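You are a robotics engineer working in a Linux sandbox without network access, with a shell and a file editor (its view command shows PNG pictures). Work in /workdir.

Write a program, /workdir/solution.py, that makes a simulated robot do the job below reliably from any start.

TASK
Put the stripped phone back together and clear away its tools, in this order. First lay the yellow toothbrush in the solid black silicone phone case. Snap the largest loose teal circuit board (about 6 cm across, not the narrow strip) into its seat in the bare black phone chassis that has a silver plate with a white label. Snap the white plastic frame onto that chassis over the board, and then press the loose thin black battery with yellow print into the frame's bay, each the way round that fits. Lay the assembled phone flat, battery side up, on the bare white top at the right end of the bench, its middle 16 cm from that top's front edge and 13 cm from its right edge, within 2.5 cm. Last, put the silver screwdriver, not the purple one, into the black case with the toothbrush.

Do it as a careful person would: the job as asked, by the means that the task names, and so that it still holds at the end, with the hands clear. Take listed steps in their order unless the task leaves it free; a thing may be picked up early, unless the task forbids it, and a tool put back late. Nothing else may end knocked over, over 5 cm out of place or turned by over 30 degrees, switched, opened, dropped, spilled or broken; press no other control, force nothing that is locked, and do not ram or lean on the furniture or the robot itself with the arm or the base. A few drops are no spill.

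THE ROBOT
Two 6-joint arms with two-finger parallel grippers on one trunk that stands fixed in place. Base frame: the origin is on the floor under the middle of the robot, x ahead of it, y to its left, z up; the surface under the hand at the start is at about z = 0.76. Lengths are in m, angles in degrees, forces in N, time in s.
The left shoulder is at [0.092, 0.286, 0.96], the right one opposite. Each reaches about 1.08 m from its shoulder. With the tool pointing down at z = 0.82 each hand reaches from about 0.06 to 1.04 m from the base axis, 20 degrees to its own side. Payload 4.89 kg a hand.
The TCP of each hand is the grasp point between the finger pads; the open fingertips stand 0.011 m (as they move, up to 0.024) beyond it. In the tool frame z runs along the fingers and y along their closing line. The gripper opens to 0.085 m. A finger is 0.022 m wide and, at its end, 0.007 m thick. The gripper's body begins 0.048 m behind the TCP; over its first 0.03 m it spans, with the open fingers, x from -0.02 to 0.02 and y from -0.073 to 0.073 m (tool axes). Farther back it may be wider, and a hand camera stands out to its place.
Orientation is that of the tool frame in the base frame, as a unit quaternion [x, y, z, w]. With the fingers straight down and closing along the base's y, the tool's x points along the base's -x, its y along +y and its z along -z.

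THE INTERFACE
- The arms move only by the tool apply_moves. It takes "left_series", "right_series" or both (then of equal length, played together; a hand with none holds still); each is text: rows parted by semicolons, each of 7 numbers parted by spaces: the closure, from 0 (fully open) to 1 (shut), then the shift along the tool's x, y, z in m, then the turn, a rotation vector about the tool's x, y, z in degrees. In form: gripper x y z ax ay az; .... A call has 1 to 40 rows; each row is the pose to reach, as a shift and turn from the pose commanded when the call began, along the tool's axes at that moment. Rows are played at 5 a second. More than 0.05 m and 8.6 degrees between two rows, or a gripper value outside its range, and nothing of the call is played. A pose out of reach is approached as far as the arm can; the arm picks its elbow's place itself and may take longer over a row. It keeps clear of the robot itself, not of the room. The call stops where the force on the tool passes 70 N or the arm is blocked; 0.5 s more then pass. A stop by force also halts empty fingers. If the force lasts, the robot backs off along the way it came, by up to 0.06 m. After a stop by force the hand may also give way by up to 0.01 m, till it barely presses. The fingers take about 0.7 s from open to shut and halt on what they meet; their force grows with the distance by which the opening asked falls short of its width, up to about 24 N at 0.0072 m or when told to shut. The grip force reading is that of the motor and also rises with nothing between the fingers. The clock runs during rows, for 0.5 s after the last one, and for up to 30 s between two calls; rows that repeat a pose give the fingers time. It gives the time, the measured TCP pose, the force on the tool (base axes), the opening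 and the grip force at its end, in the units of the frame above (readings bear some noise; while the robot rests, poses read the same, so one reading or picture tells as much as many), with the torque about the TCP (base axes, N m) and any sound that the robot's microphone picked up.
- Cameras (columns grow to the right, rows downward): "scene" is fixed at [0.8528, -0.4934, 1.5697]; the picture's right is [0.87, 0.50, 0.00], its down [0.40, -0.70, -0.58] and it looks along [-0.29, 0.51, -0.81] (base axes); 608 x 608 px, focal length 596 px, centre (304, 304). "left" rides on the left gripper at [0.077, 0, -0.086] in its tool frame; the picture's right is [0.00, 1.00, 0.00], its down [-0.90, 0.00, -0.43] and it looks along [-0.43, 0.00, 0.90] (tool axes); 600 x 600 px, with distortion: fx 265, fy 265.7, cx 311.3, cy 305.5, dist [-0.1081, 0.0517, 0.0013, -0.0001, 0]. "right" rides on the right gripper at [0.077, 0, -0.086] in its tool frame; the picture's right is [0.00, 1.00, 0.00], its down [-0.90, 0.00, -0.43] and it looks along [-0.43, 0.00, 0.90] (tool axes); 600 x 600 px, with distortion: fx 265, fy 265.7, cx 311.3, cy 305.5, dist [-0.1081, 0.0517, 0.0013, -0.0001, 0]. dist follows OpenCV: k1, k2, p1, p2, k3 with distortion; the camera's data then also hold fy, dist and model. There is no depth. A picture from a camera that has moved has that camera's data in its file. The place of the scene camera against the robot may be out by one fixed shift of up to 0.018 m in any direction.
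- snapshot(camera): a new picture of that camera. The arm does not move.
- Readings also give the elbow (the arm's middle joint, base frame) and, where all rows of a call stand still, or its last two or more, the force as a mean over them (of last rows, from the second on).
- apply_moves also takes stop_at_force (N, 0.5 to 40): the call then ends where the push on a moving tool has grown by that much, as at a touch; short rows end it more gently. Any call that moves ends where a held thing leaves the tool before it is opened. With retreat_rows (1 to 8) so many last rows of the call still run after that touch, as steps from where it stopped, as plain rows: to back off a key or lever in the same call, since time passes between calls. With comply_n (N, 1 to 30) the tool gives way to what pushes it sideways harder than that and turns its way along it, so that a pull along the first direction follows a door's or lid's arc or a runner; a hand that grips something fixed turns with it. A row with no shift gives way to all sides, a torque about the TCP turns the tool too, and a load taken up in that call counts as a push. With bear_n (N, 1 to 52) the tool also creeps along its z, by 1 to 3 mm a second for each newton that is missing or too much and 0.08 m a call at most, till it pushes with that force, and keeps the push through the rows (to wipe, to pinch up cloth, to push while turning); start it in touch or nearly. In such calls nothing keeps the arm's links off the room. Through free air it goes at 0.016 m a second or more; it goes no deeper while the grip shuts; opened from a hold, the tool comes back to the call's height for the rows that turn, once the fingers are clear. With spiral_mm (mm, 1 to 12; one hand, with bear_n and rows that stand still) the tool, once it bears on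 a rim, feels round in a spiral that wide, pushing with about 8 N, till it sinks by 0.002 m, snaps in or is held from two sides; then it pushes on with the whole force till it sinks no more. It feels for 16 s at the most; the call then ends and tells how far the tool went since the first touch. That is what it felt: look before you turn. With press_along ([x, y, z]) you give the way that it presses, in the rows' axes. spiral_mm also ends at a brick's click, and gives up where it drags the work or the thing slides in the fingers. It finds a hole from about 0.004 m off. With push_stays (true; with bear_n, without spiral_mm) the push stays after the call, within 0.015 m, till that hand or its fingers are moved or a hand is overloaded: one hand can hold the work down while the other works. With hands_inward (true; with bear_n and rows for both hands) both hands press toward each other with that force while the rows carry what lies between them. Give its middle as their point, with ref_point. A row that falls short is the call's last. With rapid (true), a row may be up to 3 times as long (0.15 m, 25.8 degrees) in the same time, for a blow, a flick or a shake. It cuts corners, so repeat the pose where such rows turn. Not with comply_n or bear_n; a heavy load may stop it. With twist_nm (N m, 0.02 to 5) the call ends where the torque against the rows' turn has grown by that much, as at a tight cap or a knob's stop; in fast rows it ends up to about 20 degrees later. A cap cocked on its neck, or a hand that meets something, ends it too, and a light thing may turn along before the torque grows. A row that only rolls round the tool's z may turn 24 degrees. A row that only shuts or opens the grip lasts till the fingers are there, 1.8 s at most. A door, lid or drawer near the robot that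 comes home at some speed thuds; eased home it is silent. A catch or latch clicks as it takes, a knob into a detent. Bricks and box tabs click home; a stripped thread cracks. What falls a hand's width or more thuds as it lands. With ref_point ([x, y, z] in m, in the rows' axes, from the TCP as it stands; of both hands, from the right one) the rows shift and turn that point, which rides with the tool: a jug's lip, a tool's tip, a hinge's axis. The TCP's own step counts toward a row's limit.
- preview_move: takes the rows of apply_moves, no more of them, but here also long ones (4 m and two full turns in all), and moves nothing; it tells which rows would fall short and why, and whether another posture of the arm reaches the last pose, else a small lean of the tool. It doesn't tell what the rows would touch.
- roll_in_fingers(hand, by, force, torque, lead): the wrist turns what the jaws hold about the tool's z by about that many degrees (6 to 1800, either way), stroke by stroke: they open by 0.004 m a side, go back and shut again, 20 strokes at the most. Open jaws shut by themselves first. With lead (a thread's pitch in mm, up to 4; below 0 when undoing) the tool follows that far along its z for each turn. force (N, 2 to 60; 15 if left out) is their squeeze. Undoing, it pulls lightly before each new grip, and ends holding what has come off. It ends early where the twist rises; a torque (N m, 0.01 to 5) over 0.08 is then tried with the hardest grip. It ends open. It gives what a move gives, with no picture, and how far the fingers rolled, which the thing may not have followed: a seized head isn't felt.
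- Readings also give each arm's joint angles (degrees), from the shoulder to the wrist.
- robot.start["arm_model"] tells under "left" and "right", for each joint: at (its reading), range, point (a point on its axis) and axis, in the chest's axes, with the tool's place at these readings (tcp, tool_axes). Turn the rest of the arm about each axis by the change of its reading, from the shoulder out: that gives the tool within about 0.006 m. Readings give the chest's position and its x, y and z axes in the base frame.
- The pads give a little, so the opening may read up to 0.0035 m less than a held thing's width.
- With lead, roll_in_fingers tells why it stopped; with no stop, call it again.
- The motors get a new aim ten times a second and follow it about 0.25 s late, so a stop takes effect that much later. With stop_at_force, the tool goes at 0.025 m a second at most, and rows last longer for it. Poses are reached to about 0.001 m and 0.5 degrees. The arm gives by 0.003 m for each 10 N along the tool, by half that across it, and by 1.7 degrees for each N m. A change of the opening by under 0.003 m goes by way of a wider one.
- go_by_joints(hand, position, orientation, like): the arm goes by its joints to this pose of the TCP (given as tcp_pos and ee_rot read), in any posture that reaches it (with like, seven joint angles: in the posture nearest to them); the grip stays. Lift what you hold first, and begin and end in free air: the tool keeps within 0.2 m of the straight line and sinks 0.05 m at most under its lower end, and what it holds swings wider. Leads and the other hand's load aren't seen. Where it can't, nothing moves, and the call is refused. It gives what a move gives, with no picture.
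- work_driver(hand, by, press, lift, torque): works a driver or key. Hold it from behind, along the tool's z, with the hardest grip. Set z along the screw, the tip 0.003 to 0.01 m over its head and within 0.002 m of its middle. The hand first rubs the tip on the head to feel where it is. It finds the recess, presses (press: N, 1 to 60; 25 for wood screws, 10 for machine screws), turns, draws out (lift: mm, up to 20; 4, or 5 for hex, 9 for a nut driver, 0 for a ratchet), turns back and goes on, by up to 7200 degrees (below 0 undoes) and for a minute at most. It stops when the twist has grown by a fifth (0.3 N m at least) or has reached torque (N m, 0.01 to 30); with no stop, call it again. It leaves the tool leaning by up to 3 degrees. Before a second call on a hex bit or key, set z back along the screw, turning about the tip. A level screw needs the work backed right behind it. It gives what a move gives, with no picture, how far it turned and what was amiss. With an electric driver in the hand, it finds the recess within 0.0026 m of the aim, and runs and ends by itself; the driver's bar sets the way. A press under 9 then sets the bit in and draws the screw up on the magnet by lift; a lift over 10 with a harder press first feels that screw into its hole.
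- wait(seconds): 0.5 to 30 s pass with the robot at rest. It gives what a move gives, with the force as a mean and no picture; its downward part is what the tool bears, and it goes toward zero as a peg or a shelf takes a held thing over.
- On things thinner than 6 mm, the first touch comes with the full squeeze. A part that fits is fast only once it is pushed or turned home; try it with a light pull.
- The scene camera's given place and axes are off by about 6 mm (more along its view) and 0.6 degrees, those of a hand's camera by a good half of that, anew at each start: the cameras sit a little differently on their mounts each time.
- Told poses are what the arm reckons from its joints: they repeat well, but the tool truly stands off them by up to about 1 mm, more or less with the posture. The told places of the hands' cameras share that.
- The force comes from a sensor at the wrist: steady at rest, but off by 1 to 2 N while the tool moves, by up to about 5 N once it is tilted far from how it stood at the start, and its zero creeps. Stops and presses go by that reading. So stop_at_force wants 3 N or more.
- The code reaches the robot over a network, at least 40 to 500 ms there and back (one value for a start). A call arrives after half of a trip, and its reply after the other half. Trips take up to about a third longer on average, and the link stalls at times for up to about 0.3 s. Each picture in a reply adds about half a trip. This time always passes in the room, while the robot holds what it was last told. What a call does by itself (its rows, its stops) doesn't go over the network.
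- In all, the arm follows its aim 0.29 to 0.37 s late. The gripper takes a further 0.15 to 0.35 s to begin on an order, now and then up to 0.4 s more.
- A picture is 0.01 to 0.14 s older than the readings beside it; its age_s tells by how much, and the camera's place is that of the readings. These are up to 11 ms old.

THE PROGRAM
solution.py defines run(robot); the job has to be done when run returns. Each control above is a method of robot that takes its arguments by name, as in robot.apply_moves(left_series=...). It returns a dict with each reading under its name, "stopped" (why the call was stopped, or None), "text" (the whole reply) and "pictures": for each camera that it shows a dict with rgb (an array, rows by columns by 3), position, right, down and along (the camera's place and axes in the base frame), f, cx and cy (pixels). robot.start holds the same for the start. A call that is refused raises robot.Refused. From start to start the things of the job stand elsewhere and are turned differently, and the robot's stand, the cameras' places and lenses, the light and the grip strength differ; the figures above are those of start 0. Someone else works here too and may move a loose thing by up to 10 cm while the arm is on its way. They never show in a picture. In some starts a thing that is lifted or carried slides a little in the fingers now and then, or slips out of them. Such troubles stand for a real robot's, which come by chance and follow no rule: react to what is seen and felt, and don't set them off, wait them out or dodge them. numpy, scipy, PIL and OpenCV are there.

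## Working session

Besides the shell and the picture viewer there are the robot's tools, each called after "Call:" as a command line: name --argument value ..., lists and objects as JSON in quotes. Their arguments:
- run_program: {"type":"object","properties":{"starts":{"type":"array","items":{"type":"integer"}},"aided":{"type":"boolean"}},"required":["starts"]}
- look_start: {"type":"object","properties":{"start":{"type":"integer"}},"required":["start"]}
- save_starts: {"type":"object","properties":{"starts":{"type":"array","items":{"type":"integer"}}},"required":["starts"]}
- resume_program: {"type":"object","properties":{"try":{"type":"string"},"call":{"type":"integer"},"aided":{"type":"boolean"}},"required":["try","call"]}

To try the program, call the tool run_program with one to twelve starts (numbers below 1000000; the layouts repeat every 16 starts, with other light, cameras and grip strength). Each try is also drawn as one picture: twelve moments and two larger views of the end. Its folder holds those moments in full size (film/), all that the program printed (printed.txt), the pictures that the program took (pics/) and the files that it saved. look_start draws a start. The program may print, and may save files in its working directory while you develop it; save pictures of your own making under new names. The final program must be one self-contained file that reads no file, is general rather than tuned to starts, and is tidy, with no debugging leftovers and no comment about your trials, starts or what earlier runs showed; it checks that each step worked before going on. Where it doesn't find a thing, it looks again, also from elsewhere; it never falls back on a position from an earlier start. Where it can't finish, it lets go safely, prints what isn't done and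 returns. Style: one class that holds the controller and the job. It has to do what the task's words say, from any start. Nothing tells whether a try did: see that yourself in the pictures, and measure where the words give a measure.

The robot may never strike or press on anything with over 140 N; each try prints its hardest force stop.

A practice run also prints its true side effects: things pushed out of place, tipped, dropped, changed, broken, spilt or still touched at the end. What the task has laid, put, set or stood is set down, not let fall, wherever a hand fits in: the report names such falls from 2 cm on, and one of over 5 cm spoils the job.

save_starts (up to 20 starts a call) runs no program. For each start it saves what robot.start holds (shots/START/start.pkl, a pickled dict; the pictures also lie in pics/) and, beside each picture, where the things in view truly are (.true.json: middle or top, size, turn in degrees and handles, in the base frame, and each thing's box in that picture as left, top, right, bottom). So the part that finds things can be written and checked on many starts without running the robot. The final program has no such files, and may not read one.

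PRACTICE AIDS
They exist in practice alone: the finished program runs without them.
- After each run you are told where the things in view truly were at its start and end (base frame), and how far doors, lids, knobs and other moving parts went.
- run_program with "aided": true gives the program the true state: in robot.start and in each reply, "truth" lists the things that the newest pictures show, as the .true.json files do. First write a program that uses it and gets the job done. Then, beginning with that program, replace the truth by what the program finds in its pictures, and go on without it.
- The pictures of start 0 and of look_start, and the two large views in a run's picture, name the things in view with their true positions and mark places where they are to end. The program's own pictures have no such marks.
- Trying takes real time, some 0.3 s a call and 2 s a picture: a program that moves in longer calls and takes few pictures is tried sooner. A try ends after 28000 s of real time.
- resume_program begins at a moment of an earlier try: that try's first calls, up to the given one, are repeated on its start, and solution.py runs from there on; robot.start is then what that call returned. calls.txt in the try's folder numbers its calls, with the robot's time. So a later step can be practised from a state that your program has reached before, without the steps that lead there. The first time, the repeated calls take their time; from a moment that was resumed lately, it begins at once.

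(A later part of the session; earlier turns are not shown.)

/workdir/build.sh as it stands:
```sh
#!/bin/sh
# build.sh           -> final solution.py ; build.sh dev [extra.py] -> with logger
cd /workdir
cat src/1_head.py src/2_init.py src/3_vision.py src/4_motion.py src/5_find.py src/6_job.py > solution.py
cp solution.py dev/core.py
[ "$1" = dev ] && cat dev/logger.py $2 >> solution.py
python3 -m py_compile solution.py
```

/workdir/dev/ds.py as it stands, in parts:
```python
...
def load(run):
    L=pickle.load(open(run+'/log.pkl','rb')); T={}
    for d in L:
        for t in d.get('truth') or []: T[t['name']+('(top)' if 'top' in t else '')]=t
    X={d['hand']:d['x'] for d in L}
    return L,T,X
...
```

```bash
cd /workdir && cat src/6_job*
```

```text
    # ---------------------------------------------------------------- gripping and carrying

    def carried(self):
        """The pose of the held thing."""
        return self.tool() @ self.load.hold

    def beyond_outline(self, shape, pose, points):
        """How far points lie outside the box that outlines a shape at this pose; below zero inside."""
        _, _, right, top, radius = np.array(SHAPES[shape][0][1]) * MM
        over = np.abs(self.apply(np.linalg.inv(pose), points)[..., :2]) - (right - radius, top - radius)
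        return np.linalg.norm(np.maximum(over, 0), axis=-1) + np.minimum(over.max(-1), 0) - radius

    def finger_places(self, grip, pose, shift=0):
        """Points under the open fingertips of a grip by the sides that is moved along the thing by shift (mm)."""
        across, along = np.meshgrid(np.outer((-1, 1), grip.before / 2 + np.array((0, 4, 8))), np.arange(-12, 13, 4))
        return self.apply(pose, (np.c_[across.ravel(), along.ravel() + shift] + grip.spot) @ np.eye(2, 3) * MM)

    def choose_grip(self, name, pose, base, misses):
        """A part's grip: by the ends if the base is in the way of its sides; after two misses the other way."""
        cramped = self.beyond_outline("tray", base.pose, self.finger_places(GRIPS[name], pose)).min() < 3 * MM
        across, along = np.abs(pose[2, :2])
        proud = pose[2, 3] + GRIPS[name].size[2] * MM > TABLE + 0.01
        by_ends = cramped and not proud and along < max(across, 0.06)
        return (END_GRIPS if (by_ends + misses // 2) % 2 else GRIPS)[name]

    def grip_heading(self, grip, start, end):
        """Of the two headings for a grip, the one that turns the wrist least on the way between two poses."""
        swing = self.wrap(self.yaw(end) - self.yaw(start))
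        headings = [self.wrap(self.yaw(start) + grip.turn + turn) for turn in (0, 180)]
        return min(headings, key=lambda heading: max(abs(heading), abs(self.wrap(heading + swing))))

    def rim_shift(self, grip, pose):
        """How far along a tool (mm) the grip must move from its balance point for the fingers to miss the case's rim."""

        def room(shift):
            beyond = self.beyond_outline("case", self.known["case"], self.finger_places(grip, pose, shift))
            return min(np.abs(beyond + 3 * MM).min(), 7 * MM)

        return max(sorted(range(-36, 25, 4), key=abs), key=room)

    def pick(self, name, pose, grip, end=None):
        """Grip a thing, leaning with it if it is propped up, and lift it; tells whether that worked."""
        flat = name in TOOLS or (self.tilt(pose) < 2 and pose[2, 3] < TABLE + 2 * MM)
        pose = self.level(pose) if flat else pose.copy()
        shift = self.rim_shift(grip, pose) if name in TOOLS else 0
        spot, normal = self.apply(pose, np.add((*grip.spot, 0), (0, shift, 0)) * MM), pose[:3, 2]
        heading, snaps = self.grip_heading(grip, pose, pose if end is None else end), self.snaps
        self.travel(spot, LOW, heading)
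        self.set_opening(grip.before * MM)
        above = spot + normal * self.finger_length(grip.before * MM) + (0, 0, 7 * MM)
        stopped = self.move(above, heading, pace=0.008, lean=np.cross((0, 0, 1), normal), stop_at_force=6.0)
        if not (stopped or self.touch_down(spot[2] - TABLE + 12 * MM)):
            return False
        short = self.tip_height() - (spot[2] - TABLE)
        if short > (grip.size[2] + 1) * MM:
            return False
        clearance = grip.clearance * MM - (short + MM if abs(short) > MM else 0)
        if clearance > 0.5 * MM:
            self.rise(clearance)
        self.set_opening(grip.asked * MM)
        if name in TOOLS:
            pose[2, 3] += max(short, 0)
        if name not in self.homes or (flat and grip is GRIPS[name]):
            self.homes[name] = pose
        self.load = SimpleNamespace(name=name, grip=grip, hold=np.linalg.inv(self.tool()) @ pose, ends=None)
        if self.snaps > snaps or abs(self.opening() - grip.held * MM) > 4 * MM:
            self.release()
            return False
        if name == "toothbrush":
            self.load.ends = self.brush_ends(self.look())
        lift = max(grip.lift * MM + TABLE - pose[2, 3], 0.015)
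        return self.check_load(self.rise(lift, pace=0.005)) is not None

    def is_empty(self):
        """Whether the fingers have closed further than the load would let them."""
        return self.opening() < (self.load.grip.held + self.load.grip.asked + 0.3) / 2 * MM

    def brush_ends(self, view):
        """How much of each end of the held toothbrush shows where it was when it was gripped."""
        model = self.models["toothbrush"][0]
        pixels = self.project(view, self.apply(self.carried(), np.c_[model.xy * (0.78, 0.95), model.upper]))
        shown = np.log(self.sample(view.rgb, pixels[None])[0] + 12.0) @ LIME > 0.17
        return np.array([shown[side * model.xy[:, 1] > 0.055].mean() for side in (-1, 1)])

    def mask_thing(self, view, name, pose):
        """Mark what a thing hides in the view."""
        width, length, height = GRIPS[name].size
        solid = FRAME_BARS if name == "frame" else [(-width / 2, -length / 2, width / 2, length / 2)]
        for left, bottom, right, top in np.array(solid) * MM:
            self.mask_box(view, pose, (left, right), (bottom, top), (0, height * MM))
        return view

    def check_load(self, stopped):
        """After a move, see how the held thing sits; the view with that thing masked, or None if it is given up."""
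        load = self.load
        if stopped or self.is_empty():
            return self.abandon(stopped)
        view = self.look()
        if load.name == "toothbrush" and np.any(self.brush_ends(view) < load.ends - 0.35):
            print("The toothbrush has tipped in the fingers.")
            return self.set_down()
        if load.name not in TOOLS:
            model = self.models[load.name][0]
            firm = self.fit([view], model, self.carried(), lift=0.5 * MM, lean=0.5)
            slid = self.fit([view], model, self.carried(), slack=8 * MM, lift=3 * MM, lean=5.0)
            fit = slid if slid.score > firm.score + 0.1 else firm
            if fit.score < 0.85 * THINGS[load.name].least:
                return self.abandon(None)
            load.hold = np.linalg.inv(self.tool()) @ fit.pose
        return self.mask_thing(view, load.name, self.carried())

    def tool_for(self, pose):
        """The position and heading of the upright hand that bring the held thing to a level pose."""
        hold = DOWN @ self.load.hold
        heading = self.wrap(self.yaw(pose) - self.yaw(hold))
        return pose[:3, 3] - self.apply(self.pose(0, 0, 0, heading), hold[:3, 3]), heading

    def lengthwise(self, heading):
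        """The yaw of the held thing that lays it along a heading without turning the hand round."""
        return heading + math.copysign(90, self.yaw(DOWN @ self.load.hold))

    def carry(self, pose, height=None):
        """Take the held thing to a pose with its underside this many mm over the table; tells why it stopped."""
        height = self.load.grip.lift if height is None else height
        return self.move(*self.tool_for(self.level(pose, TABLE + height * MM)), pace=0.016)

    def trim(self, pose):
        """Make up for the arm's sticking, if the held thing is still measured off a pose; tells why it stopped."""
        error = np.r_[(pose - self.carried())[:2, 3], 0]
        return self.play(np.outer((0.7, 0.7), error)) if np.linalg.norm(error) > 0.9 * MM else None

    def escort(self, pose):
        """Carry the held thing to a pose, the long toothbrush in short hops; the last view, or None if it is given up."""
        start, view = self.carried(), None
        swing = self.tool_for(pose)[1] - self.heading()
        way = self.apart(start, pose) + 0.05 * abs(math.radians(swing))
        hops = math.ceil(way / 0.04) if self.load.name == "toothbrush" else 1
        for share in np.linspace(0, 1, max(hops, 1) + 1)[1:]:
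            place = start[:3, 3] + share * (pose[:3, 3] - start[:3, 3])
            view = self.check_load(self.carry(self.pose(*place, self.yaw(pose) - (1 - share) * swing)))
            if view is None:
                break
        return view

    def release(self):
        """Open the fingers a little and draw them up."""
        self.known[self.load.name] = self.level(self.carried(), max(self.carried()[2, 3], TABLE))
        before, self.load = self.load.grip.before, None
        self.set_opening(max(before * MM, self.opening() + 4 * MM))
        self.rise(0.028)

    def set_down(self, rest=4 * MM):
        """Lower the held thing until it rests, and let go.

        One that touches higher than it can rest has tipped in the fingers: a loose grip lets it swing level.
        """
        self.touch_down(self.carried()[2, 3] - TABLE + 8 * MM)
        if self.carried()[2, 3] > TABLE + rest and not self.is_empty():
            if self.load.grip.held - self.load.grip.asked > 3.5:
                self.set_opening(self.opening() - 0.7 * MM)
            self.touch_down(self.carried()[2, 3] - TABLE + 4 * MM)
        self.release()

    def abandon(self, stopped):
        """Give up a grip: note where a lost thing fell, or put back one that may still be held."""
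        name = self.load.name
        gone = "left the tool" in (stopped or "") or self.is_empty()
        if not gone:
            stopped = self.carry(self.carried()) or self.carry(self.homes[name])
            gone = "left the tool" in (stopped or "") or self.is_empty()
        if gone:
            self.known[name], self.load = self.level(self.carried()), None
        else:
            self.set_down()
        print(f"The {name} was {'lost' if gone else 'put back'}.")

    def follow(self, name, fit, view):
        """Refit a thing in a view in which another one covers it partly; None if it is no longer to be seen."""
        again = self.fit([view], fit.model, fit.pose)
        if again.score > THINGS[name].least:
            return again
        return next((other for other in self.sightings(name, [view], fit.pose) if other.score > THINGS[name].least), None)

    # ---------------------------------------------------------------- the assembly

    @staticmethod
    def seat(name, base):
        """The pose of a part in its seat."""
        seat = np.eye(4)
        seat[:3, 3] = np.array(SEATS[name]) * MM
        return base.pose @ seat

    def line_up(self, name, base):
        """Bring the held part just over its seat, or else give up the grip; the base's fit, or None if it is gone."""
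        mount, grip = MOUNTS[name], self.load.grip
        height = grip.lift
        for _ in range(6):
            planned = self.tool_for(self.seat(name, base))
            view = self.check_load(self.carry(self.seat(name, base), height))
            if view is None:
                return base
            base = self.follow(mount.base, base, view)
            if base is None or self.tilt(self.carried()) > 3:
                break
            self.known[mount.base] = base.pose
            position, heading = self.tool_for(self.seat(name, base))
            change = np.linalg.norm(position[:2] - planned[0][:2]) + abs(heading - planned[1]) * MM
            if height == mount.hover and change < 1.2 * MM:
                if (change > 0.4 * MM and self.carry(self.seat(name, base), height)) or self.trim(self.seat(name, base)):
                    break
                return base
            if change > 8 * MM and height == mount.hover:
                self.rise((grip.lift - height) * MM)
            height = mount.hover if change < 8 * MM else grip.lift
        self.abandon(self.now["stopped"])
        return base

    def press_home(self, name, base):
        """Press with the closed fingertips on a part in its seat, spot after spot, until it snaps."""
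        snaps, heading = self.snaps, self.fold(self.yaw(base.pose) + 90)
        for spot in MOUNTS[name].spots:
            place = self.apply(self.seat(name, base), np.array(spot) * MM)
            self.travel(place, LOW, heading)
            self.set_opening(0.0)
            above = place + (0, 0, self.finger_length(0.0) + 8 * MM)
            if self.move(above, heading, pace=0.008, stop_at_force=6.0) or self.touch_down(14 * MM):
                self.play(np.outer((0.3, 0.6, 1, 1, 1), (0, 0, -4 * MM)))
            self.rise(0.024)
            if self.snaps > snaps:
                return

    def snap_in(self, name):
        """Put a part in its seat and press it home, until it has snapped and is seen to sit there."""
        mount, snaps, base, misses, pressed = MOUNTS[name], self.snaps, None, 0, False
        for _ in range(12):
            base = base or self.locate(mount.base, "left")
            part = self.locate(name, "left")
            if self.beyond_outline("tray", base.pose, part.pose[:3, 3]) < 0.04:
                base = self.follow(mount.base, base, self.mask_thing(part.view, name, part.pose)) or base
                self.known[mount.base] = base.pose
            if not pressed and self.apart(part.pose, self.seat(name, base)) < 2.5 * MM:
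                self.press_home(name, base)
                pressed = True
            elif self.pick(name, part.pose, self.choose_grip(name, part.pose, base, misses), base.pose):
                base, misses = self.line_up(name, base), 0
                pressed = self.load is not None
                if pressed:
                    self.touch_down((mount.hover + 4) * MM)
                    self.release()
                    if self.snaps == snaps:
                        self.press_home(name, base)
            else:
                misses += 1
            if self.snaps > snaps:
                self.known[mount.result] = self.known[mount.base]
                self.locate(mount.result, "left")
                return
        raise RuntimeError(f"the {name} did not snap in")

    # ---------------------------------------------------------------- laying things down

    def lies_in_case(self, name, pose, case):
        """Whether a tool is inside the rim; of the toothbrush, which is longer than the case, the handle's end is not."""
        ends = (-20, 87) if name == "toothbrush" else (-60, 60)
        return self.beyond_outline("case", case.pose, self.apply(pose, np.outer(ends, (0, MM, 0)))).max() < -5 * MM

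    def place_in_case(self, name, case):
        """The pose for the held tool: along the case, each tool in its own half, the brush's head on the floor."""
        yaw = self.lengthwise(self.fold(self.yaw(case.pose) + 90))
        head = np.sign(math.cos(math.radians(yaw - self.yaw(case.pose))))
        x, y = (-13, -21 * head) if name == "toothbrush" else (13, 0)
        return self.pose(*self.apply(case.pose, (x * MM, y * MM, 0)), yaw)

    def hand_over(self):
        """Leave the held thing on the white top, where the other hand reaches it."""
        self.lay(self.pose(*self.bench(HAND_OVER), TABLE, self.lengthwise(0)))

    def lay(self, pose):
        """Take the held thing along the bare front of the bench to a pose and set it down."""
        start, end, front = self.carried()[:2, 3], pose[:2, 3], self.bench(HAND_OVER)[0]
        route = [(front, start[1]), (front, end[1]), end] if self.apart(self.carried(), pose) > 0.04 else [end]
        for place in route:
            stop = self.pose(*place, TABLE, self.yaw(pose))
            if self.apart(self.carried(), stop) > 3 * MM and self.escort(stop) is None:
                return
        self.set_down()

    def stow(self, name):
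        """Lay a tool in the case, until it is seen to lie there."""
        for _ in range(8):
            case = self.locate("case")
            hand = self.hand
            tool = self.locate(name, hand)
            if self.lies_in_case(name, tool.pose, case):
                return
            if not self.pick(name, tool.pose, GRIPS[name]):
                continue
            if self.hand != hand:
                self.hand_over()
                continue
            for _ in range(3):
                planned = self.place_in_case(name, case)
                view = self.escort(planned)
                case = view and self.follow("case", case, view)
                if not case or self.apart(planned, self.place_in_case(name, case)) < 0.01:
                    break
            if not self.load:
                continue
            if not case or self.carry(self.place_in_case(name, case)):
                self.abandon(self.now["stopped"])
            else:
                self.set_down(rest=0.017)
        raise RuntimeError(f"the {name} is not in the case")

    def deliver_phone(self):
        """Lay the phone at its place on the white top, until it is seen to lie there."""
        goal = self.bench(GOAL)
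        hand = self.hand_for(goal, "left")
        for _ in range(7):
            phone = self.locate("phone", hand)
            if np.linalg.norm(phone.pose[:2, 3] - goal) < 7 * MM and self.tilt(phone.pose) < 3:
                return
            if not self.pick("phone", phone.pose, GRIPS["phone"]):
                continue
            if self.hand == hand:
                self.lay(self.pose(*goal, TABLE, self.lengthwise(0)))
            else:
                self.hand_over()
        raise RuntimeError("the phone is not at its place")

    # ---------------------------------------------------------------- the job

    def do(self):
        steps = [("find the bench", self.get_bearings),
                 ("lay the toothbrush in the case", lambda: self.stow("toothbrush")),
                 ("snap the board into the chassis", lambda: self.snap_in("board")),
                 ("snap the frame onto the chassis", lambda: self.snap_in("frame")),
                 ("press the battery into its bay", lambda: self.snap_in("battery")),
                 ("lay the phone on the white top", self.deliver_phone),
                 ("put the screwdriver in the case", lambda: self.stow("screwdriver"))]
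        try:
            while steps:
                steps[0][1]()
                print("Done:", steps.pop(0)[0])
        except (RuntimeError, self.robot.Refused) as trouble:
            print(f"Stopped, because {trouble}. Not done: " + "; ".join(words for words, _ in steps))
            if self.load:
                self.set_down()
        self.park()


def run(robot):
    PhoneJob(robot).do()
```

```bash
cd /workdir && ./build.sh && wc -l solution.py && cat dev/logger.py dev/rolled.py dev/x_drop2.py dev/drops.sh dev/brief.sh
```

```text
1117 solution.py


import functools, pickle, traceback
_print = print
print = functools.partial(print, file=open("dev.txt", "w"), flush=True)
KEYS = ('toothbrush', 'silver screwdriver', 'black silicone case', 'phone chassis', 'main circuit board', 'white phone frame', 'phone battery')
class X(PhoneJob):
    log = []
    def desc(self, f): return 'None' if f is None else '%7.2f %7.2f %5.2f yaw %7.2f tilt %.1f seen %.2f score %.2f' % (*(f.pose[:2, 3] * 1000), (f.pose[2, 3] - TABLE) * 1000, self.yaw(f.pose), self.tilt(f.pose), f.seen, f.score)
    def play(self, shifts, turns=None, **o):
        h = self.hand
        a = self.nudged(self.aim[h], np.r_[shifts[-1], np.radians(turns[-1]) if turns is not None else np.zeros(3)])
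        r = super().play(shifts, turns, **o); X.calls += 1
        n = self.now; g = self.difference(a, self.tool())
        extra = [l for l in n['text'].split('\n') if not any(l.startswith(k) for k in ('time', 'left_', 'right_', 'chest', 'left joints', 'right joints', 'truth'))]
        print('   c%d %.0f' % (X.calls, n['time']), h[0], '%.1f %.1f tip %.1f' % (*(self.tool()[:2, 3] * 1000), self.tip_height() * 1000), 'yaw %.1f' % self.heading(), 'gap %.1f %.1f %.1f %.1f' % (*(g[:3] * 1000), np.degrees(g[5])), 'w %.1f' % (self.opening() * 1000), 'Fz', n[h + '_ft_force'][2], 'g', n[h + '_finger_force'], *(o.values()), *[e[:11] + e[-60:] if e.startswith("stopped") and 'force on the tool changed' not in e else 'TOUCH' if e.startswith('stopped') else e[:200] for e in extra])
        return r
    calls = 0
    def listen(self, reply):
        self.reply = reply
        for th in reply.get("truth") or []: self.T[th['name'] + ('(top)' if 'top' in th else '')] = th
        return super().listen(reply)
    T = {}; seen = {}
    def look(self):
        v = super().look(); X.calls += 1
        d = dict(v.told); t = self.tool()
        stack = [f.name for f in traceback.extract_stack()[:-1]]
        d.update(tcp=t[:3, 3], quat=Rotation.from_matrix(t[:3, :3]).as_quat(), w=self.opening(), name=[s for s in stack if s not in ('look_from', '<listcomp>')][-1], truth=self.reply.get('truth'), x=self.correction[self.hand], hand=self.hand,
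                 load=self.load and (self.load.name, self.load.hold.copy()), known={k: p.copy() for k, p in self.known.items()})
        print('  P%d c%d %s' % (len(self.log), X.calls, d['name'])); self.log.append(d)
        for th in d['truth'] or []:
            if th['name'] in KEYS and 'centre' in th:
                old = self.seen.get(th['name']); self.seen[th['name']] = th
                if old and (np.abs(np.subtract(old['centre'], th['centre'])).max() > 0.003 or abs(old['tilt'] - th['tilt']) > 2):
                    print('TRUE', th['name'], old['centre'], old['yaw'], '->', th['centre'], th['yaw'], 'tilt', th['tilt'], 'HELD' if self.load else '')
        return v
    def solve_camera(self, views):
        r = super().solve_camera(views); print('calib', self.hand, np.round(r[0][:3] * 1000, 2), np.round(np.degrees(r[0][3:6]), 2), round(r[0][6], 4), round(r[1] * 1000, 3)); return r
    def find_corner(self, v):
        f = super().find_corner(v); print('corner', self.desc(f)); return f
    def sightings(self, name, views, near=None):
        r = super().sightings(name, views, near); print(' sight', name, ' | '.join(self.desc(f) for f in r[:3])); return r
    def locate(self, name, hand=None):
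        f = super().locate(name, hand); print('LOCATED', name, self.desc(f)); return f
    def follow(self, name, fit, view):
        f = super().follow(name, fit, view); print(' follow', name, self.desc(f)); return f
    def brush_ends(self, view):
        r = super().brush_ends(view); print(' ends', r.round(2)); return r
    def pick(self, name, pose, grip, end=None):
        print('TRY', name, 'ends' if grip.turn == 0 else 'sides')
        r = super().pick(name, pose, grip, end); print('PICK', name, r); return r
    def check_load(self, stopped):
        name, h0 = self.load.name, self.load.hold.copy()
        r = super().check_load(stopped)
        if r is not None:
            h = DOWN @ self.load.hold
            print(' HOLD', name, np.round(h[:3, 3] * 1000, 1), 'yaw %.1f tilt %.1f' % (self.yaw(h), self.tilt(h)), 'moved', np.round((h - DOWN @ h0)[:3, 3] * 1000, 1))
        return r
    def fit(self, views, model, guess, **k):
        f = super().fit(views, model, guess, **k)
        if traceback.extract_stack()[-2].name == 'check_load' or traceback.extract_stack()[-3].name == 'check_load': print('     load fit', self.desc(f))
        return f
def main(job): job.do()
def run(robot):
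    job = X(robot)
    try: main(job)
    except BaseException: print(traceback.format_exc()); raise
    finally:
        pickle.dump(job.log, open('log.pkl', 'wb'))
        for k in ('toothbrush', 'silver screwdriver', 'black silicone case', 'phone chassis', 'main circuit board', 'white phone frame', 'phone battery'):
            if k in job.T: print('truth', k, *[job.T[k].get(q) for q in ('centre', 'yaw', 'tilt', 'foot_top_z')])
        _print(''.join(l for l in open('dev.txt') if l.startswith(('Stopped', 'The '))))
import sys; sys.path.insert(0,'/workdir/dev')
from vt import *
def tr(d,key):
    t=[t for t in d['truth'] if t['name']==key and 'centre' in t]
    return t[0] if t else None
def cases(key,runs):
    out=[]
    for r in runs:
        L=pickle.load(open(f'/workdir/runs/{r}/log.pkl','rb'))
        for i,d in enumerate(L):
            t=tr(d,key)
            if t and not d['load'] and d['name'] in('inspect','leads'): out.append((r,i,d,t))
    return out
def strip(view,pose,z=7,w=22,l=100,p=0.2):
    x,y=np.meshgrid(np.arange(-w,w,p),np.arange(l,-l,-p))
    P=v.apply(pose,np.stack([x,y,np.full_like(x,z)],-1)*MM)
    return v.sample(np.asarray(view.told['rgb']),v.project(view,P))


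def main(job):
    rng = np.random.default_rng(int(job.robot.start['pictures']['left']['rgb'].sum()) % 100000 + SEED)
    todo = {'toothbrush': sorted(rng.uniform(20, 100, 3), reverse=True), 'screwdriver': sorted(rng.uniform(15, 70, 3), reverse=True),
            'phone': list(rng.uniform(0, 200, 2)), 'frame': list(rng.uniform(68, 76, 2))}
    def drop(name, pose, ref):
        if job.check_load(job.carry(pose)) is None:
            return
        rel = np.linalg.inv(ref) @ job.carried()
        print('DROP', name, np.round(rel[:2, 3] * 1000, 1), '%.1f' % job.yaw(rel))
        job.set_opening(job.opening() + 0.014)
        job.abandon("left the tool")
    real_escort, real_line_up = job.escort, job.line_up
    def escort(pose):
        name = job.load.name
        start = job.carried(); way = job.apart(start, pose)
        if not todo[name] or (name == 'phone' and way < 0.1):
            return real_escort(pose)
        share = min(todo[name].pop(0) * MM / way, 0.8)
        place = pose[:3, 3] + share * (start - pose)[:3, 3]
        drop(name, job.pose(*place, job.yaw(pose) - share * (job.tool_for(pose)[1] - job.heading())), pose if name == 'phone' else job.known['case'])
    def line_up(name, base):
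        if not todo.get(name):
            return real_line_up(name, base)
        seat = job.seat(name, base)
        drop(name, job.pose(*job.apply(seat, (-todo[name].pop(0) * MM, rng.uniform(-60, -10) * MM, 0)), job.yaw(seat) + rng.normal(0, 1)), seat)
        return base
    job.escort, job.line_up = escort, line_up
    job.do()
SEED = 1
#!/bin/sh
for d in "$@"; do echo "== $d"; grep -E "^DROP|^TRY|^PICK|LOCATED (board|frame|battery|toothbrush|screwdriver|phone) |snap|TRUE (phone chassis|black silicone)|^Done|^Stopped|put back|tipped|left the tool" $d/dev.txt | awk '/^LOCATED/{printf "  [z %s t %s]", $5, $9; next} /^TRY/{printf " %s", $3; next} /^PICK/{printf " %s;", $3; next} /^DROP/{printf "\n%s", $0; next} /left the tool/{printf " (left)"; next} /^Done|^Stopped/{print " " $0; next} /snap/{printf " SNAP"; next} /TRUE/{printf " <mv>"; next} {printf " %s", $0}'; done
#!/bin/sh
# brief view of a run's log
grep -E "TOUCH|snap|stopped|HOLD|^Done|^The|^Stopped|LOCATED| follow [a-z]* *[^a]|calib " $1/dev.txt | grep -v "follow alone" | cut -c1-${2:-150}
```

Call:
run_program --starts '[16,19,22,25]' --aided false

```text
start 16: the program ran to its end; ended at 396 s after 205 calls; force stops 0; side effects: none; picture: runs/018_start16/film.png
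truly, at the start (base frame, m): toothbrush middle [0.577, 0.11, 0.768], turned 57.0 degrees; black silicone case top [0.757, -0.036, 0.764], turned 140.0 degrees; phone chassis middle [0.763, 0.16, 0.763], turned -91.0 degrees; white side top top [0.66, -0.185, 0.76], turned -90.0 degrees; silver screwdriver middle [0.697, 0.006, 0.765], turned -63.0 degrees; spray button middle [0.809, -0.197, 0.963], slid to -0.0 (shut 0.0, open 0.005); white spray head middle [0.809, -0.197, 0.857], turned -90.0 degrees; clear spray bottle middle [0.809, -0.197, 0.85], turned -90.0 degrees; white phone frame middle [0.6, 0.29, 0.764], turned -90.0 degrees; phone star key middle [0.846, -0.126, 0.772], slid to -0.0 (shut 0.0, open 0.001); phone zero key middle [0.857, -0.136, 0.772], slid to -0.0 (shut 0.0, open 0.001); phone hash key middle [0.868, -0.145, 0.772], slid to -0.0 (shut 0.0, open 0.001); phone seven key middle [0.852, -0.119, 0.772], slid to -0.0 (shut 0.0, open 0.001); phone eight key middle [0.863, -0.129, 0.772], slid to -0.0 (shut 0.0, open 0.001); phone nine key middle [0.874, -0.138, 0.772], slid to -0.0 (shut 0.0, open 0.001); phone four key middle [0.858, -0.112, 0.772], slid to -0.0 (shut 0.0, open 0.001)
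truly, at the end (base frame, m): toothbrush middle [0.753, -0.062, 0.775], turned 51.0 degrees; black silicone case top [0.758, -0.036, 0.764], turned 141.0 degrees; phone chassis middle [0.666, -0.189, 0.763], turned -90.0 degrees; white side top top [0.66, -0.185, 0.76], turned -90.0 degrees; silver screwdriver middle [0.743, -0.03, 0.769], turned -47.0 degrees; large phone battery middle [0.682, 0.471, 0.783], turned -94.0 degrees; opened smartphone middle [0.693, 0.468, 0.782], turned -94.0 degrees; white tablet middle [0.69, 0.475, 0.773], turned -95.0 degrees; black tablet middle [0.703, 0.465, 0.764], turned -93.0 degrees
truly, parts that move: spray button slides from 0 (shut) to 5 (open) mm: -0 at the start, -0 to -0 on the way, -0 at the end; phone star key slides from 0 (shut) to 1 (open) mm: -0 at the start, -0 to -0 on the way, -0 at the end; phone zero key slides from 0 (shut) to 1 (open) mm: -0 at the start, -0 to -0 on the way, -0 at the end; phone hash key slides from 0 (shut) to 1 (open) mm: -0 at the start, -0 to -0 on the way, -0 at the end; phone seven key slides from 0 (shut) to 1 (open) mm: -0 at the start, -0 to -0 on the way, -0 at the end; phone eight key slides from 0 (shut) to 1 (open) mm: -0 at the start, -0 to -0 on the way, -0 at the end; phone nine key slides from 0 (shut) to 1 (open) mm: -0 at the start, -0 to -0 on the way, -0 at the end; phone four key slides from 0 (shut) to 1 (open) mm: -0 at the start, -0 to -0 on the way, -0 at the end
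Done: find the bench
Done: lay the toothbrush in the case
Done: snap the board into the chassis
Done: snap the frame onto the chassis
Done: press the battery into its bay
Done: lay the phone on the white top
Done: put the screwdriver in the case

start 19: the program ran to its end; ended at 513 s after 249 calls; force stops 0; side effects: none; picture: runs/018_start19/film.png
truly, at the start (base frame, m): toothbrush middle [0.636, 0.092, 0.768], turned -144.0 degrees; black silicone case top [0.857, -0.086, 0.764], turned 140.0 degrees; phone chassis middle [0.848, 0.137, 0.763], turned -91.0 degrees; white side top top [0.76, -0.235, 0.76], turned -90.0 degrees; silver screwdriver middle [0.797, -0.044, 0.765], turned -63.0 degrees; white phone frame middle [0.7, 0.24, 0.764], turned -90.0 degrees; large phone battery middle [0.782, 0.421, 0.783], turned -94.0 degrees; opened smartphone middle [0.793, 0.418, 0.782], turned -94.0 degrees; white tablet middle [0.79, 0.425, 0.773], turned -95.0 degrees; black tablet middle [0.803, 0.415, 0.764], turned -93.0 degrees; main circuit board middle [0.741, 0.081, 0.761], turned -91.0 degrees; phone battery middle [0.89, 0.24, 0.762], turned -90.0 degrees; spray button middle [0.909, -0.247, 0.963], slid to -0.0 (shut 0.0, open 0.005); small charging plug middle [0.777, -0.084, 0.763], turned 123.0 degrees; white spray head middle [0.909, -0.247, 0.857], turned -90.0 degrees; charging port board middle [0.809, 0.033, 0.761], turned -112.0 degrees
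truly, at the end (base frame, m): toothbrush middle [0.882, -0.075, 0.776], turned -130.0 degrees; phone chassis middle [0.767, -0.238, 0.763], turned -90.0 degrees
truly, parts that move: spray button slides from 0 (shut) to 5 (open) mm: -0 at the start, -0 to -0 on the way, -0 at the end; purple screwdriver swivel cap turns from 0 (shut) to 360 (open) degrees: 0.1 at the start, 0.1 to 0.1 on the way, 0.1 at the end; silver screwdriver swivel cap turns from 0 (shut) to 360 (open) degrees: -0 at the start, -0 to 5.8 on the way, 0.1 at the end; phone call key slides from 0 (shut) to 1 (open) mm: -0 at the start, -0 to -0 on the way, -0 at the end; home key flex turns from 0 (shut) to 80 (open) degrees: 0 at the start, 0 to 0 on the way, 0 at the end; side power key slides from 0 (shut) to 0 (open) mm: -0 at the start, -0 to -0 on the way, -0 at the end; phone one key slides from 0 (shut) to 1 (open) mm: -0 at the start, -0 to -0 on the way, -0 at the end; phone four key slides from 0 (shut) to 1 (open) mm: -0 at the start, -0 to -0 on the way, -0 at the end
Done: find the bench
Done: lay the toothbrush in the case
The board was lost.
Done: snap the board into the chassis
Done: snap the frame onto the chassis
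The battery was lost.
Done: press the battery into its bay
Done: lay the phone on the white top
Done: put the screwdriver in the case

start 22: the program ran to its end; ended at 464 s after 218 calls; force stops 0; side effects: none; picture: runs/018_start22/film.png
truly, at the start (base frame, m): toothbrush middle [0.656, 0.022, 0.768], turned -91.0 degrees; black silicone case top [0.857, -0.036, 0.764], turned 140.0 degrees; phone chassis middle [0.79, 0.203, 0.763], turned -91.0 degrees; white side top top [0.76, -0.185, 0.76], turned -90.0 degrees; silver screwdriver middle [0.797, 0.006, 0.765], turned -63.0 degrees; spray button middle [0.909, -0.197, 0.963], slid to -0.0 (shut 0.0, open 0.005); white phone frame middle [0.7, 0.29, 0.764], turned -90.0 degrees; white spray head middle [0.909, -0.197, 0.857], turned -90.0 degrees; main circuit board middle [0.741, 0.131, 0.761], turned -91.0 degrees; clear spray bottle middle [0.909, -0.197, 0.85], turned -90.0 degrees; large phone battery middle [0.782, 0.471, 0.783], turned -94.0 degrees; opened smartphone middle [0.793, 0.468, 0.782], turned -94.0 degrees; white tablet middle [0.79, 0.475, 0.773], turned -95.0 degrees; black tablet middle [0.803, 0.465, 0.764], turned -93.0 degrees; phone battery middle [0.89, 0.29, 0.762], turned -90.0 degrees; small charging plug middle [0.777, -0.034, 0.763], turned 123.0 degrees
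truly, at the end (base frame, m): toothbrush middle [0.881, -0.028, 0.776], turned -131.0 degrees; black silicone case top [0.858, -0.035, 0.764], turned 140.0 degrees; phone chassis middle [0.768, -0.19, 0.763], turned -90.0 degrees; white side top top [0.76, -0.185, 0.76], turned -90.0 degrees; silver screwdriver middle [0.844, -0.031, 0.769], turned -48.0 degrees; large phone battery middle [0.782, 0.471, 0.783], turned -94.0 degrees; white tablet middle [0.79, 0.475, 0.773], turned -95.0 degrees; opened smartphone middle [0.793, 0.468, 0.782], turned -94.0 degrees; black tablet middle [0.803, 0.465, 0.764], turned -93.0 degrees
truly, parts that move: spray button slides from 0 (shut) to 5 (open) mm: -0 at the start, -0 to -0 on the way, -0 at the end; silver screwdriver swivel cap turns from 0 (shut) to 360 (open) degrees: -0 at the start, -0.7 to 1.2 on the way, 0 at the end; home key flex turns from 0 (shut) to 80 (open) degrees: 0 at the start, 0 to 0 on the way, 0 at the end; phone star key slides from 0 (shut) to 1 (open) mm: -0 at the start, -0 to -0 on the way, -0 at the end; phone seven key slides from 0 (shut) to 1 (open) mm: -0 at the start, -0 to -0 on the way, -0 at the end; phone four key slides from 0 (shut) to 1 (open) mm: -0 at the start, -0 to -0 on the way, -0 at the end; home key flex turns from 0 (shut) to 80 (open) degrees: 0 at the start, 0 to 0 on the way, 0 at the end; side power key slides from 0 (shut) to 0 (open) mm: -0 at the start, -0 to -0 on the way, -0 at the end
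Done: find the bench
Done: lay the toothbrush in the case
Done: snap the board into the chassis
Done: snap the frame onto the chassis
Done: press the battery into its bay
Done: lay the phone on the white top
Done: put the screwdriver in the case

start 25: the program ran to its end; ended at 388 s after 214 calls; force stops 0; side effects: none; picture: runs/018_start25/film.png
truly, at the start (base frame, m): toothbrush middle [0.584, -0.005, 0.768], turned 9.0 degrees; black silicone case top [0.857, -0.086, 0.764], turned 140.0 degrees; phone chassis middle [0.624, 0.134, 0.763], turned -91.0 degrees; white side top top [0.76, -0.235, 0.76], turned -90.0 degrees; silver screwdriver middle [0.797, -0.044, 0.765], turned -63.0 degrees; spray button middle [0.909, -0.247, 0.963], slid to -0.0 (shut 0.0, open 0.005); white spray head middle [0.909, -0.247, 0.857], turned -90.0 degrees; small charging plug middle [0.777, -0.084, 0.763], turned 123.0 degrees; clear spray bottle middle [0.909, -0.247, 0.85], turned -90.0 degrees; white phone frame middle [0.7, 0.24, 0.764], turned -90.0 degrees; black silicone case middle [0.857, -0.086, 0.768], turned 140.0 degrees; silver screwdriver swivel cap middle [0.847, -0.013, 0.766], turned to -0.0 degrees (shut 0.0, open 360.0); main circuit board middle [0.741, 0.081, 0.761], turned -91.0 degrees; charging port board middle [0.809, 0.033, 0.761], turned -112.0 degrees; small antenna board middle [0.855, 0.005, 0.761], turned -20.0 degrees; phone star key middle [0.946, -0.176, 0.772], slid to -0.0 (shut 0.0, open 0.001)
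truly, at the end (base frame, m): toothbrush middle [0.855, -0.113, 0.775], turned 49.0 degrees; black silicone case top [0.86, -0.087, 0.764], turned 139.0 degrees; phone chassis middle [0.768, -0.238, 0.763], turned -90.0 degrees; white side top top [0.76, -0.235, 0.76], turned -90.0 degrees; silver screwdriver middle [0.847, -0.084, 0.769], turned -41.0 degrees; large phone battery middle [0.782, 0.421, 0.783], turned -94.0 degrees; white tablet middle [0.79, 0.425, 0.773], turned -95.0 degrees; opened smartphone middle [0.793, 0.418, 0.782], turned -94.0 degrees; black tablet middle [0.803, 0.415, 0.764], turned -93.0 degrees
truly, parts that move: spray button slides from 0 (shut) to 5 (open) mm: -0 at the start, -0 to -0 on the way, -0 at the end; silver screwdriver swivel cap turns from 0 (shut) to 360 (open) degrees: -0 at the start, -27.5 to 4.6 on the way, -27.5 at the end; phone star key slides from 0 (shut) to 1 (open) mm: -0 at the start, -0 to -0 on the way, -0 at the end; phone seven key slides from 0 (shut) to 1 (open) mm: -0 at the start, -0 to -0 on the way, -0 at the end; home key flex turns from 0 (shut) to 80 (open) degrees: 0 at the start, 0 to 0 on the way, 0 at the end; home key flex turns from 0 (shut) to 80 (open) degrees: 0 at the start, 0 to 0 on the way, 0 at the end; side power key slides from 0 (shut) to 0 (open) mm: -0 at the start, -0 to -0 on the way, -0 at the end; phone call key slides from 0 (shut) to 1 (open) mm: -0 at the start, -0 to -0 on the way, -0 at the end
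Done: find the bench
Done: lay the toothbrush in the case
Done: snap the board into the chassis
Done: snap the frame onto the chassis
Done: press the battery into its bay
Done: lay the phone on the white top
Done: put the screwdriver in the case
```

View /workdir/runs/018_start19/film.png

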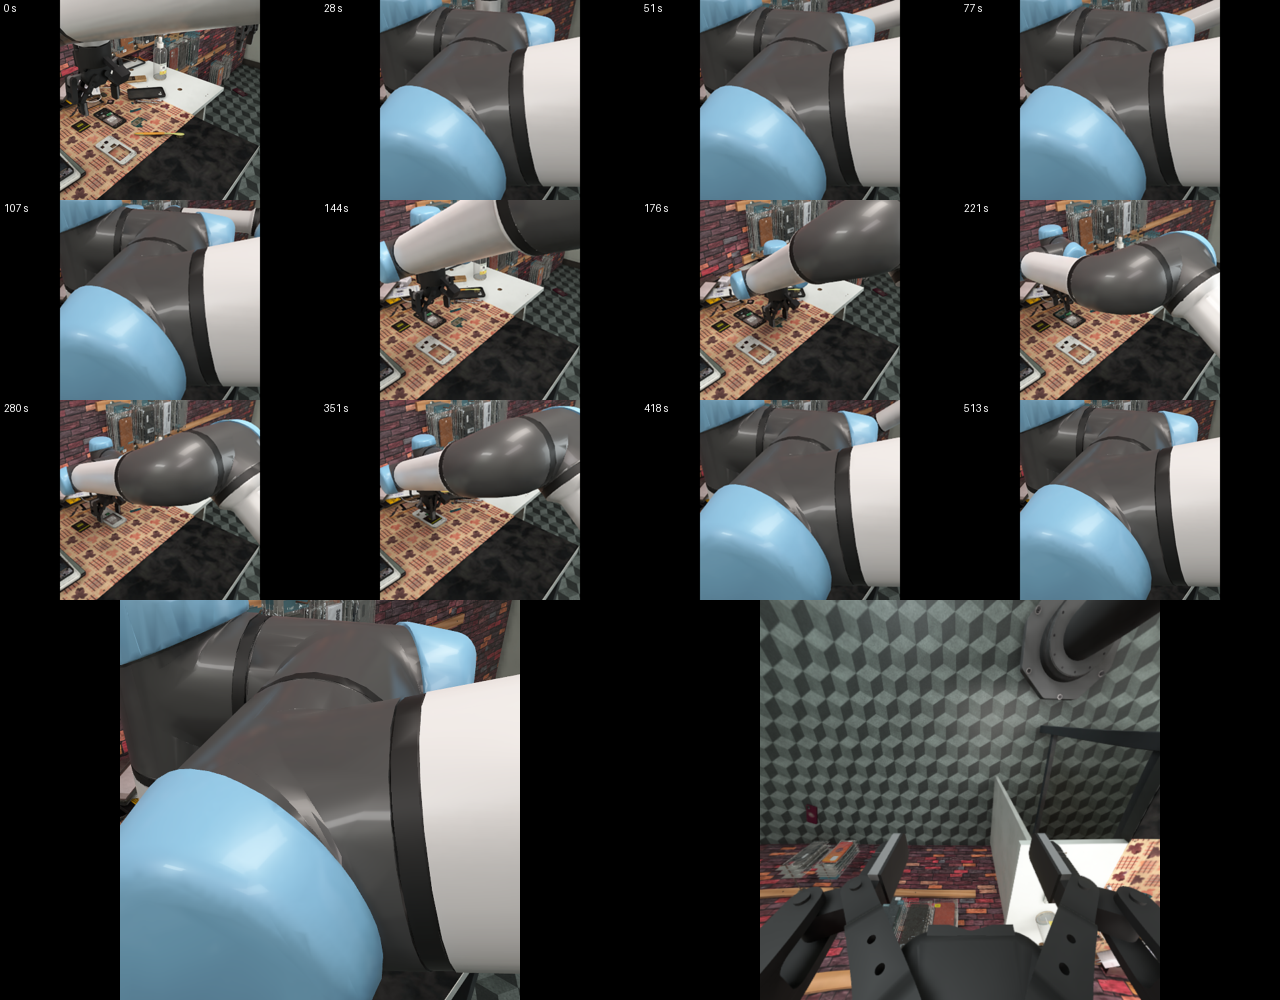

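```bash
cd /workdir && cp -r src dev/src_018 && ls runs/018_start19 runs/018_start19/film | head -40; cat dev/vt.py; cat dev/show.py
```

```text
runs/018_start19:
calls.txt
film
film.png
pics
printed.txt
solution.py

runs/018_start19/film:
00_0s.png
01_28s.png
02_51s.png
03_77s.png
04_107s.png
05_144s.png
06_176s.png
07_221s.png
08_280s.png
09_351s.png
10_418s.png
11_513s.png
import sys,time,json; sys.path.insert(0,'/workdir/dev')
from geo import save,hs,vs,gam,grid,pickle
from core import *
class _R: start={h+k:val for h in ('left','right') for k,val in (('_ee_rot',[0,1,0,0]),('_tcp_pos',[.5,0,1]))}
v=PhoneJob(_R); M={k:m[0] for k,m in v.models.items()}
def toolpose(p,q):
    T=np.eye(4); T[:3,:3]=Rotation.from_quat(q).as_matrix(); T[:3,3]=p; return T
def mk(d,x=None): return v.make_view(d,toolpose(d['tcp'],d['quat']),d['w'],d['x'] if x is None else x)
def draw(view,fits,k=3,pad=15,mask=True):
    im=gam(view.told['rgb'],0.75); 
    if mask: im=np.where(view.free[...,None]>0,im,(im*0.6+np.array([0,0,90])).astype(np.uint8))
    im=cv2.resize(im,None,fx=k,fy=k,interpolation=cv2.INTER_CUBIC); A=[]
    for f in fits:
        e=v.edges_near(view,f.model,f.pose,2); A.append(e.pixels)
        for p,h,vi in zip(e.pixels,f.hits,f.visible):
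            cv2.circle(im,(int(round(p[0]*k+(k-1)/2)),int(round(p[1]*k+(k-1)/2))),1,(0,255,0) if h else ((255,0,0) if vi else (0,0,255)),-1)
    if not A or pad is None: return im
    A=np.vstack(A); lo=(np.clip(A.min(0)-pad,0,590)*k).astype(int); hi=(np.clip(A.max(0)+pad,10,600)*k).astype(int)
    return im[lo[1]:hi[1],lo[0]:hi[0]]
def desc(f): return '%7.2f %7.2f %5.2f yaw %7.2f tilt %.1f seen %.2f score %.2f'%(*(f.pose[:2,3]*1000),(f.pose[2,3]-TABLE)*1000,v.yaw(f.pose),v.tilt(f.pose),f.seen,f.score)
import sys; from vt import *
L=pickle.load(open(sys.argv[1]+'/log.pkl','rb'))
names=sys.argv[2].split(',')
box=[int(a) for a in sys.argv[3].split(',')] if len(sys.argv)>3 else [110,100,510,480]
k=float(sys.argv[4]) if len(sys.argv)>4 else 1
sel=[L[int(n)] if n.lstrip('-').isdigit() else [d for d in L if d['name']==n][-1] for n in names]
ims=[cv2.putText(cv2.resize(gam(d['rgb'][box[1]:box[3],box[0]:box[2]],0.75),None,fx=k,fy=k,interpolation=cv2.INTER_CUBIC),n+' '+d['name']*(n!=d['name']),(4,14),0,0.5,(0,0,255),1) for n,d in zip(names,sel)]
per=max(1,1700//ims[0].shape[1])
save('/workdir/dev/a.png',vs([hs(ims[i:i+per]) for i in range(0,len(ims),per)]))
```

```bash
cd /workdir && ls runs/018_start19/pics | tail -12; tail -30 runs/018_start19/calls.txt | cut -c1-120; ls runs/018_start19/pics | wc -l
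```

```text
264_right.json
264_right.png
266_right.json
266_right.png
275_right.json
275_right.png
277_right.json
277_right.png
285_right.json
285_right.png
287_right.json
287_right.png
220 450.9 s apply_moves
221 452.4 s apply_moves
222 453.8 s apply_moves
223 455.1 s apply_moves
224 455.4 s snapshot
225 459.7 s apply_moves
226 459.9 s snapshot
227 463.7 s apply_moves
228 463.9 s snapshot
229 467.0 s apply_moves
230 469.3 s apply_moves
231 471.2 s apply_moves
232 475.3 s apply_moves
233 476.8 s apply_moves
234 478.6 s apply_moves
235 481.5 s apply_moves
236 481.8 s snapshot
237 483.8 s apply_moves
238 484.0 s snapshot
239 485.6 s apply_moves
240 493.3 s apply_moves
241 494.9 s apply_moves
242 496.8 s apply_moves
243 498.3 s apply_moves
244 500.4 s apply_moves
245 500.6 s snapshot
246 503.1 s apply_moves
247 503.3 s snapshot
248 507.6 s apply_moves
249 513.0 s apply_moves
146
```

```bash
cd /workdir && cat > dev/ends.py <<'EOF'
"""ends.py runs/NNN_start* : for each run the picture of the phone at its place and the last picture of the case"""
import sys, glob, json, os, numpy as np, cv2
tiles=[]
for r in sys.argv[1:]:
    P=sorted(p for p in glob.glob(r+'/pics/*.png') if 'scene' not in p)
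    pos=[json.load(open(p[:-3]+'json')) for p in P]
    key=[k for k in pos[-1] if 'pos' in k][0]
    xyz=np.array([np.array(j[key]) for j in pos])
    last=P[-1]
    # the last low picture over the white top: the rightmost of the last third
    n=len(P); idx=[i for i in range(n*2//3,n) if xyz[i,2]<0.96]
    ymin=min(xyz[i,1] for i in idx); i=max(i for i in idx if xyz[i,1]<ymin+0.02)
    row=[]
    for p in (P[i],last):
        im=cv2.imread(p)[60:460,100:520]; im=(255*(im/255.)**0.8).astype(np.uint8)
        row.append(cv2.putText(im,os.path.basename(r)+' '+os.path.basename(p)[:-4],(4,14),0,0.5,(0,0,255),1))
    tiles.append(np.hstack(row))
if len(tiles)%2: tiles.append(tiles[0]*0)
cv2.imwrite('/workdir/dev/a.png',np.vstack([np.hstack(tiles[i:i+2]) for i in range(0,len(tiles),2)]))
EOF
python3 dev/ends.py runs/018_start*
```

```text
(no output)
```

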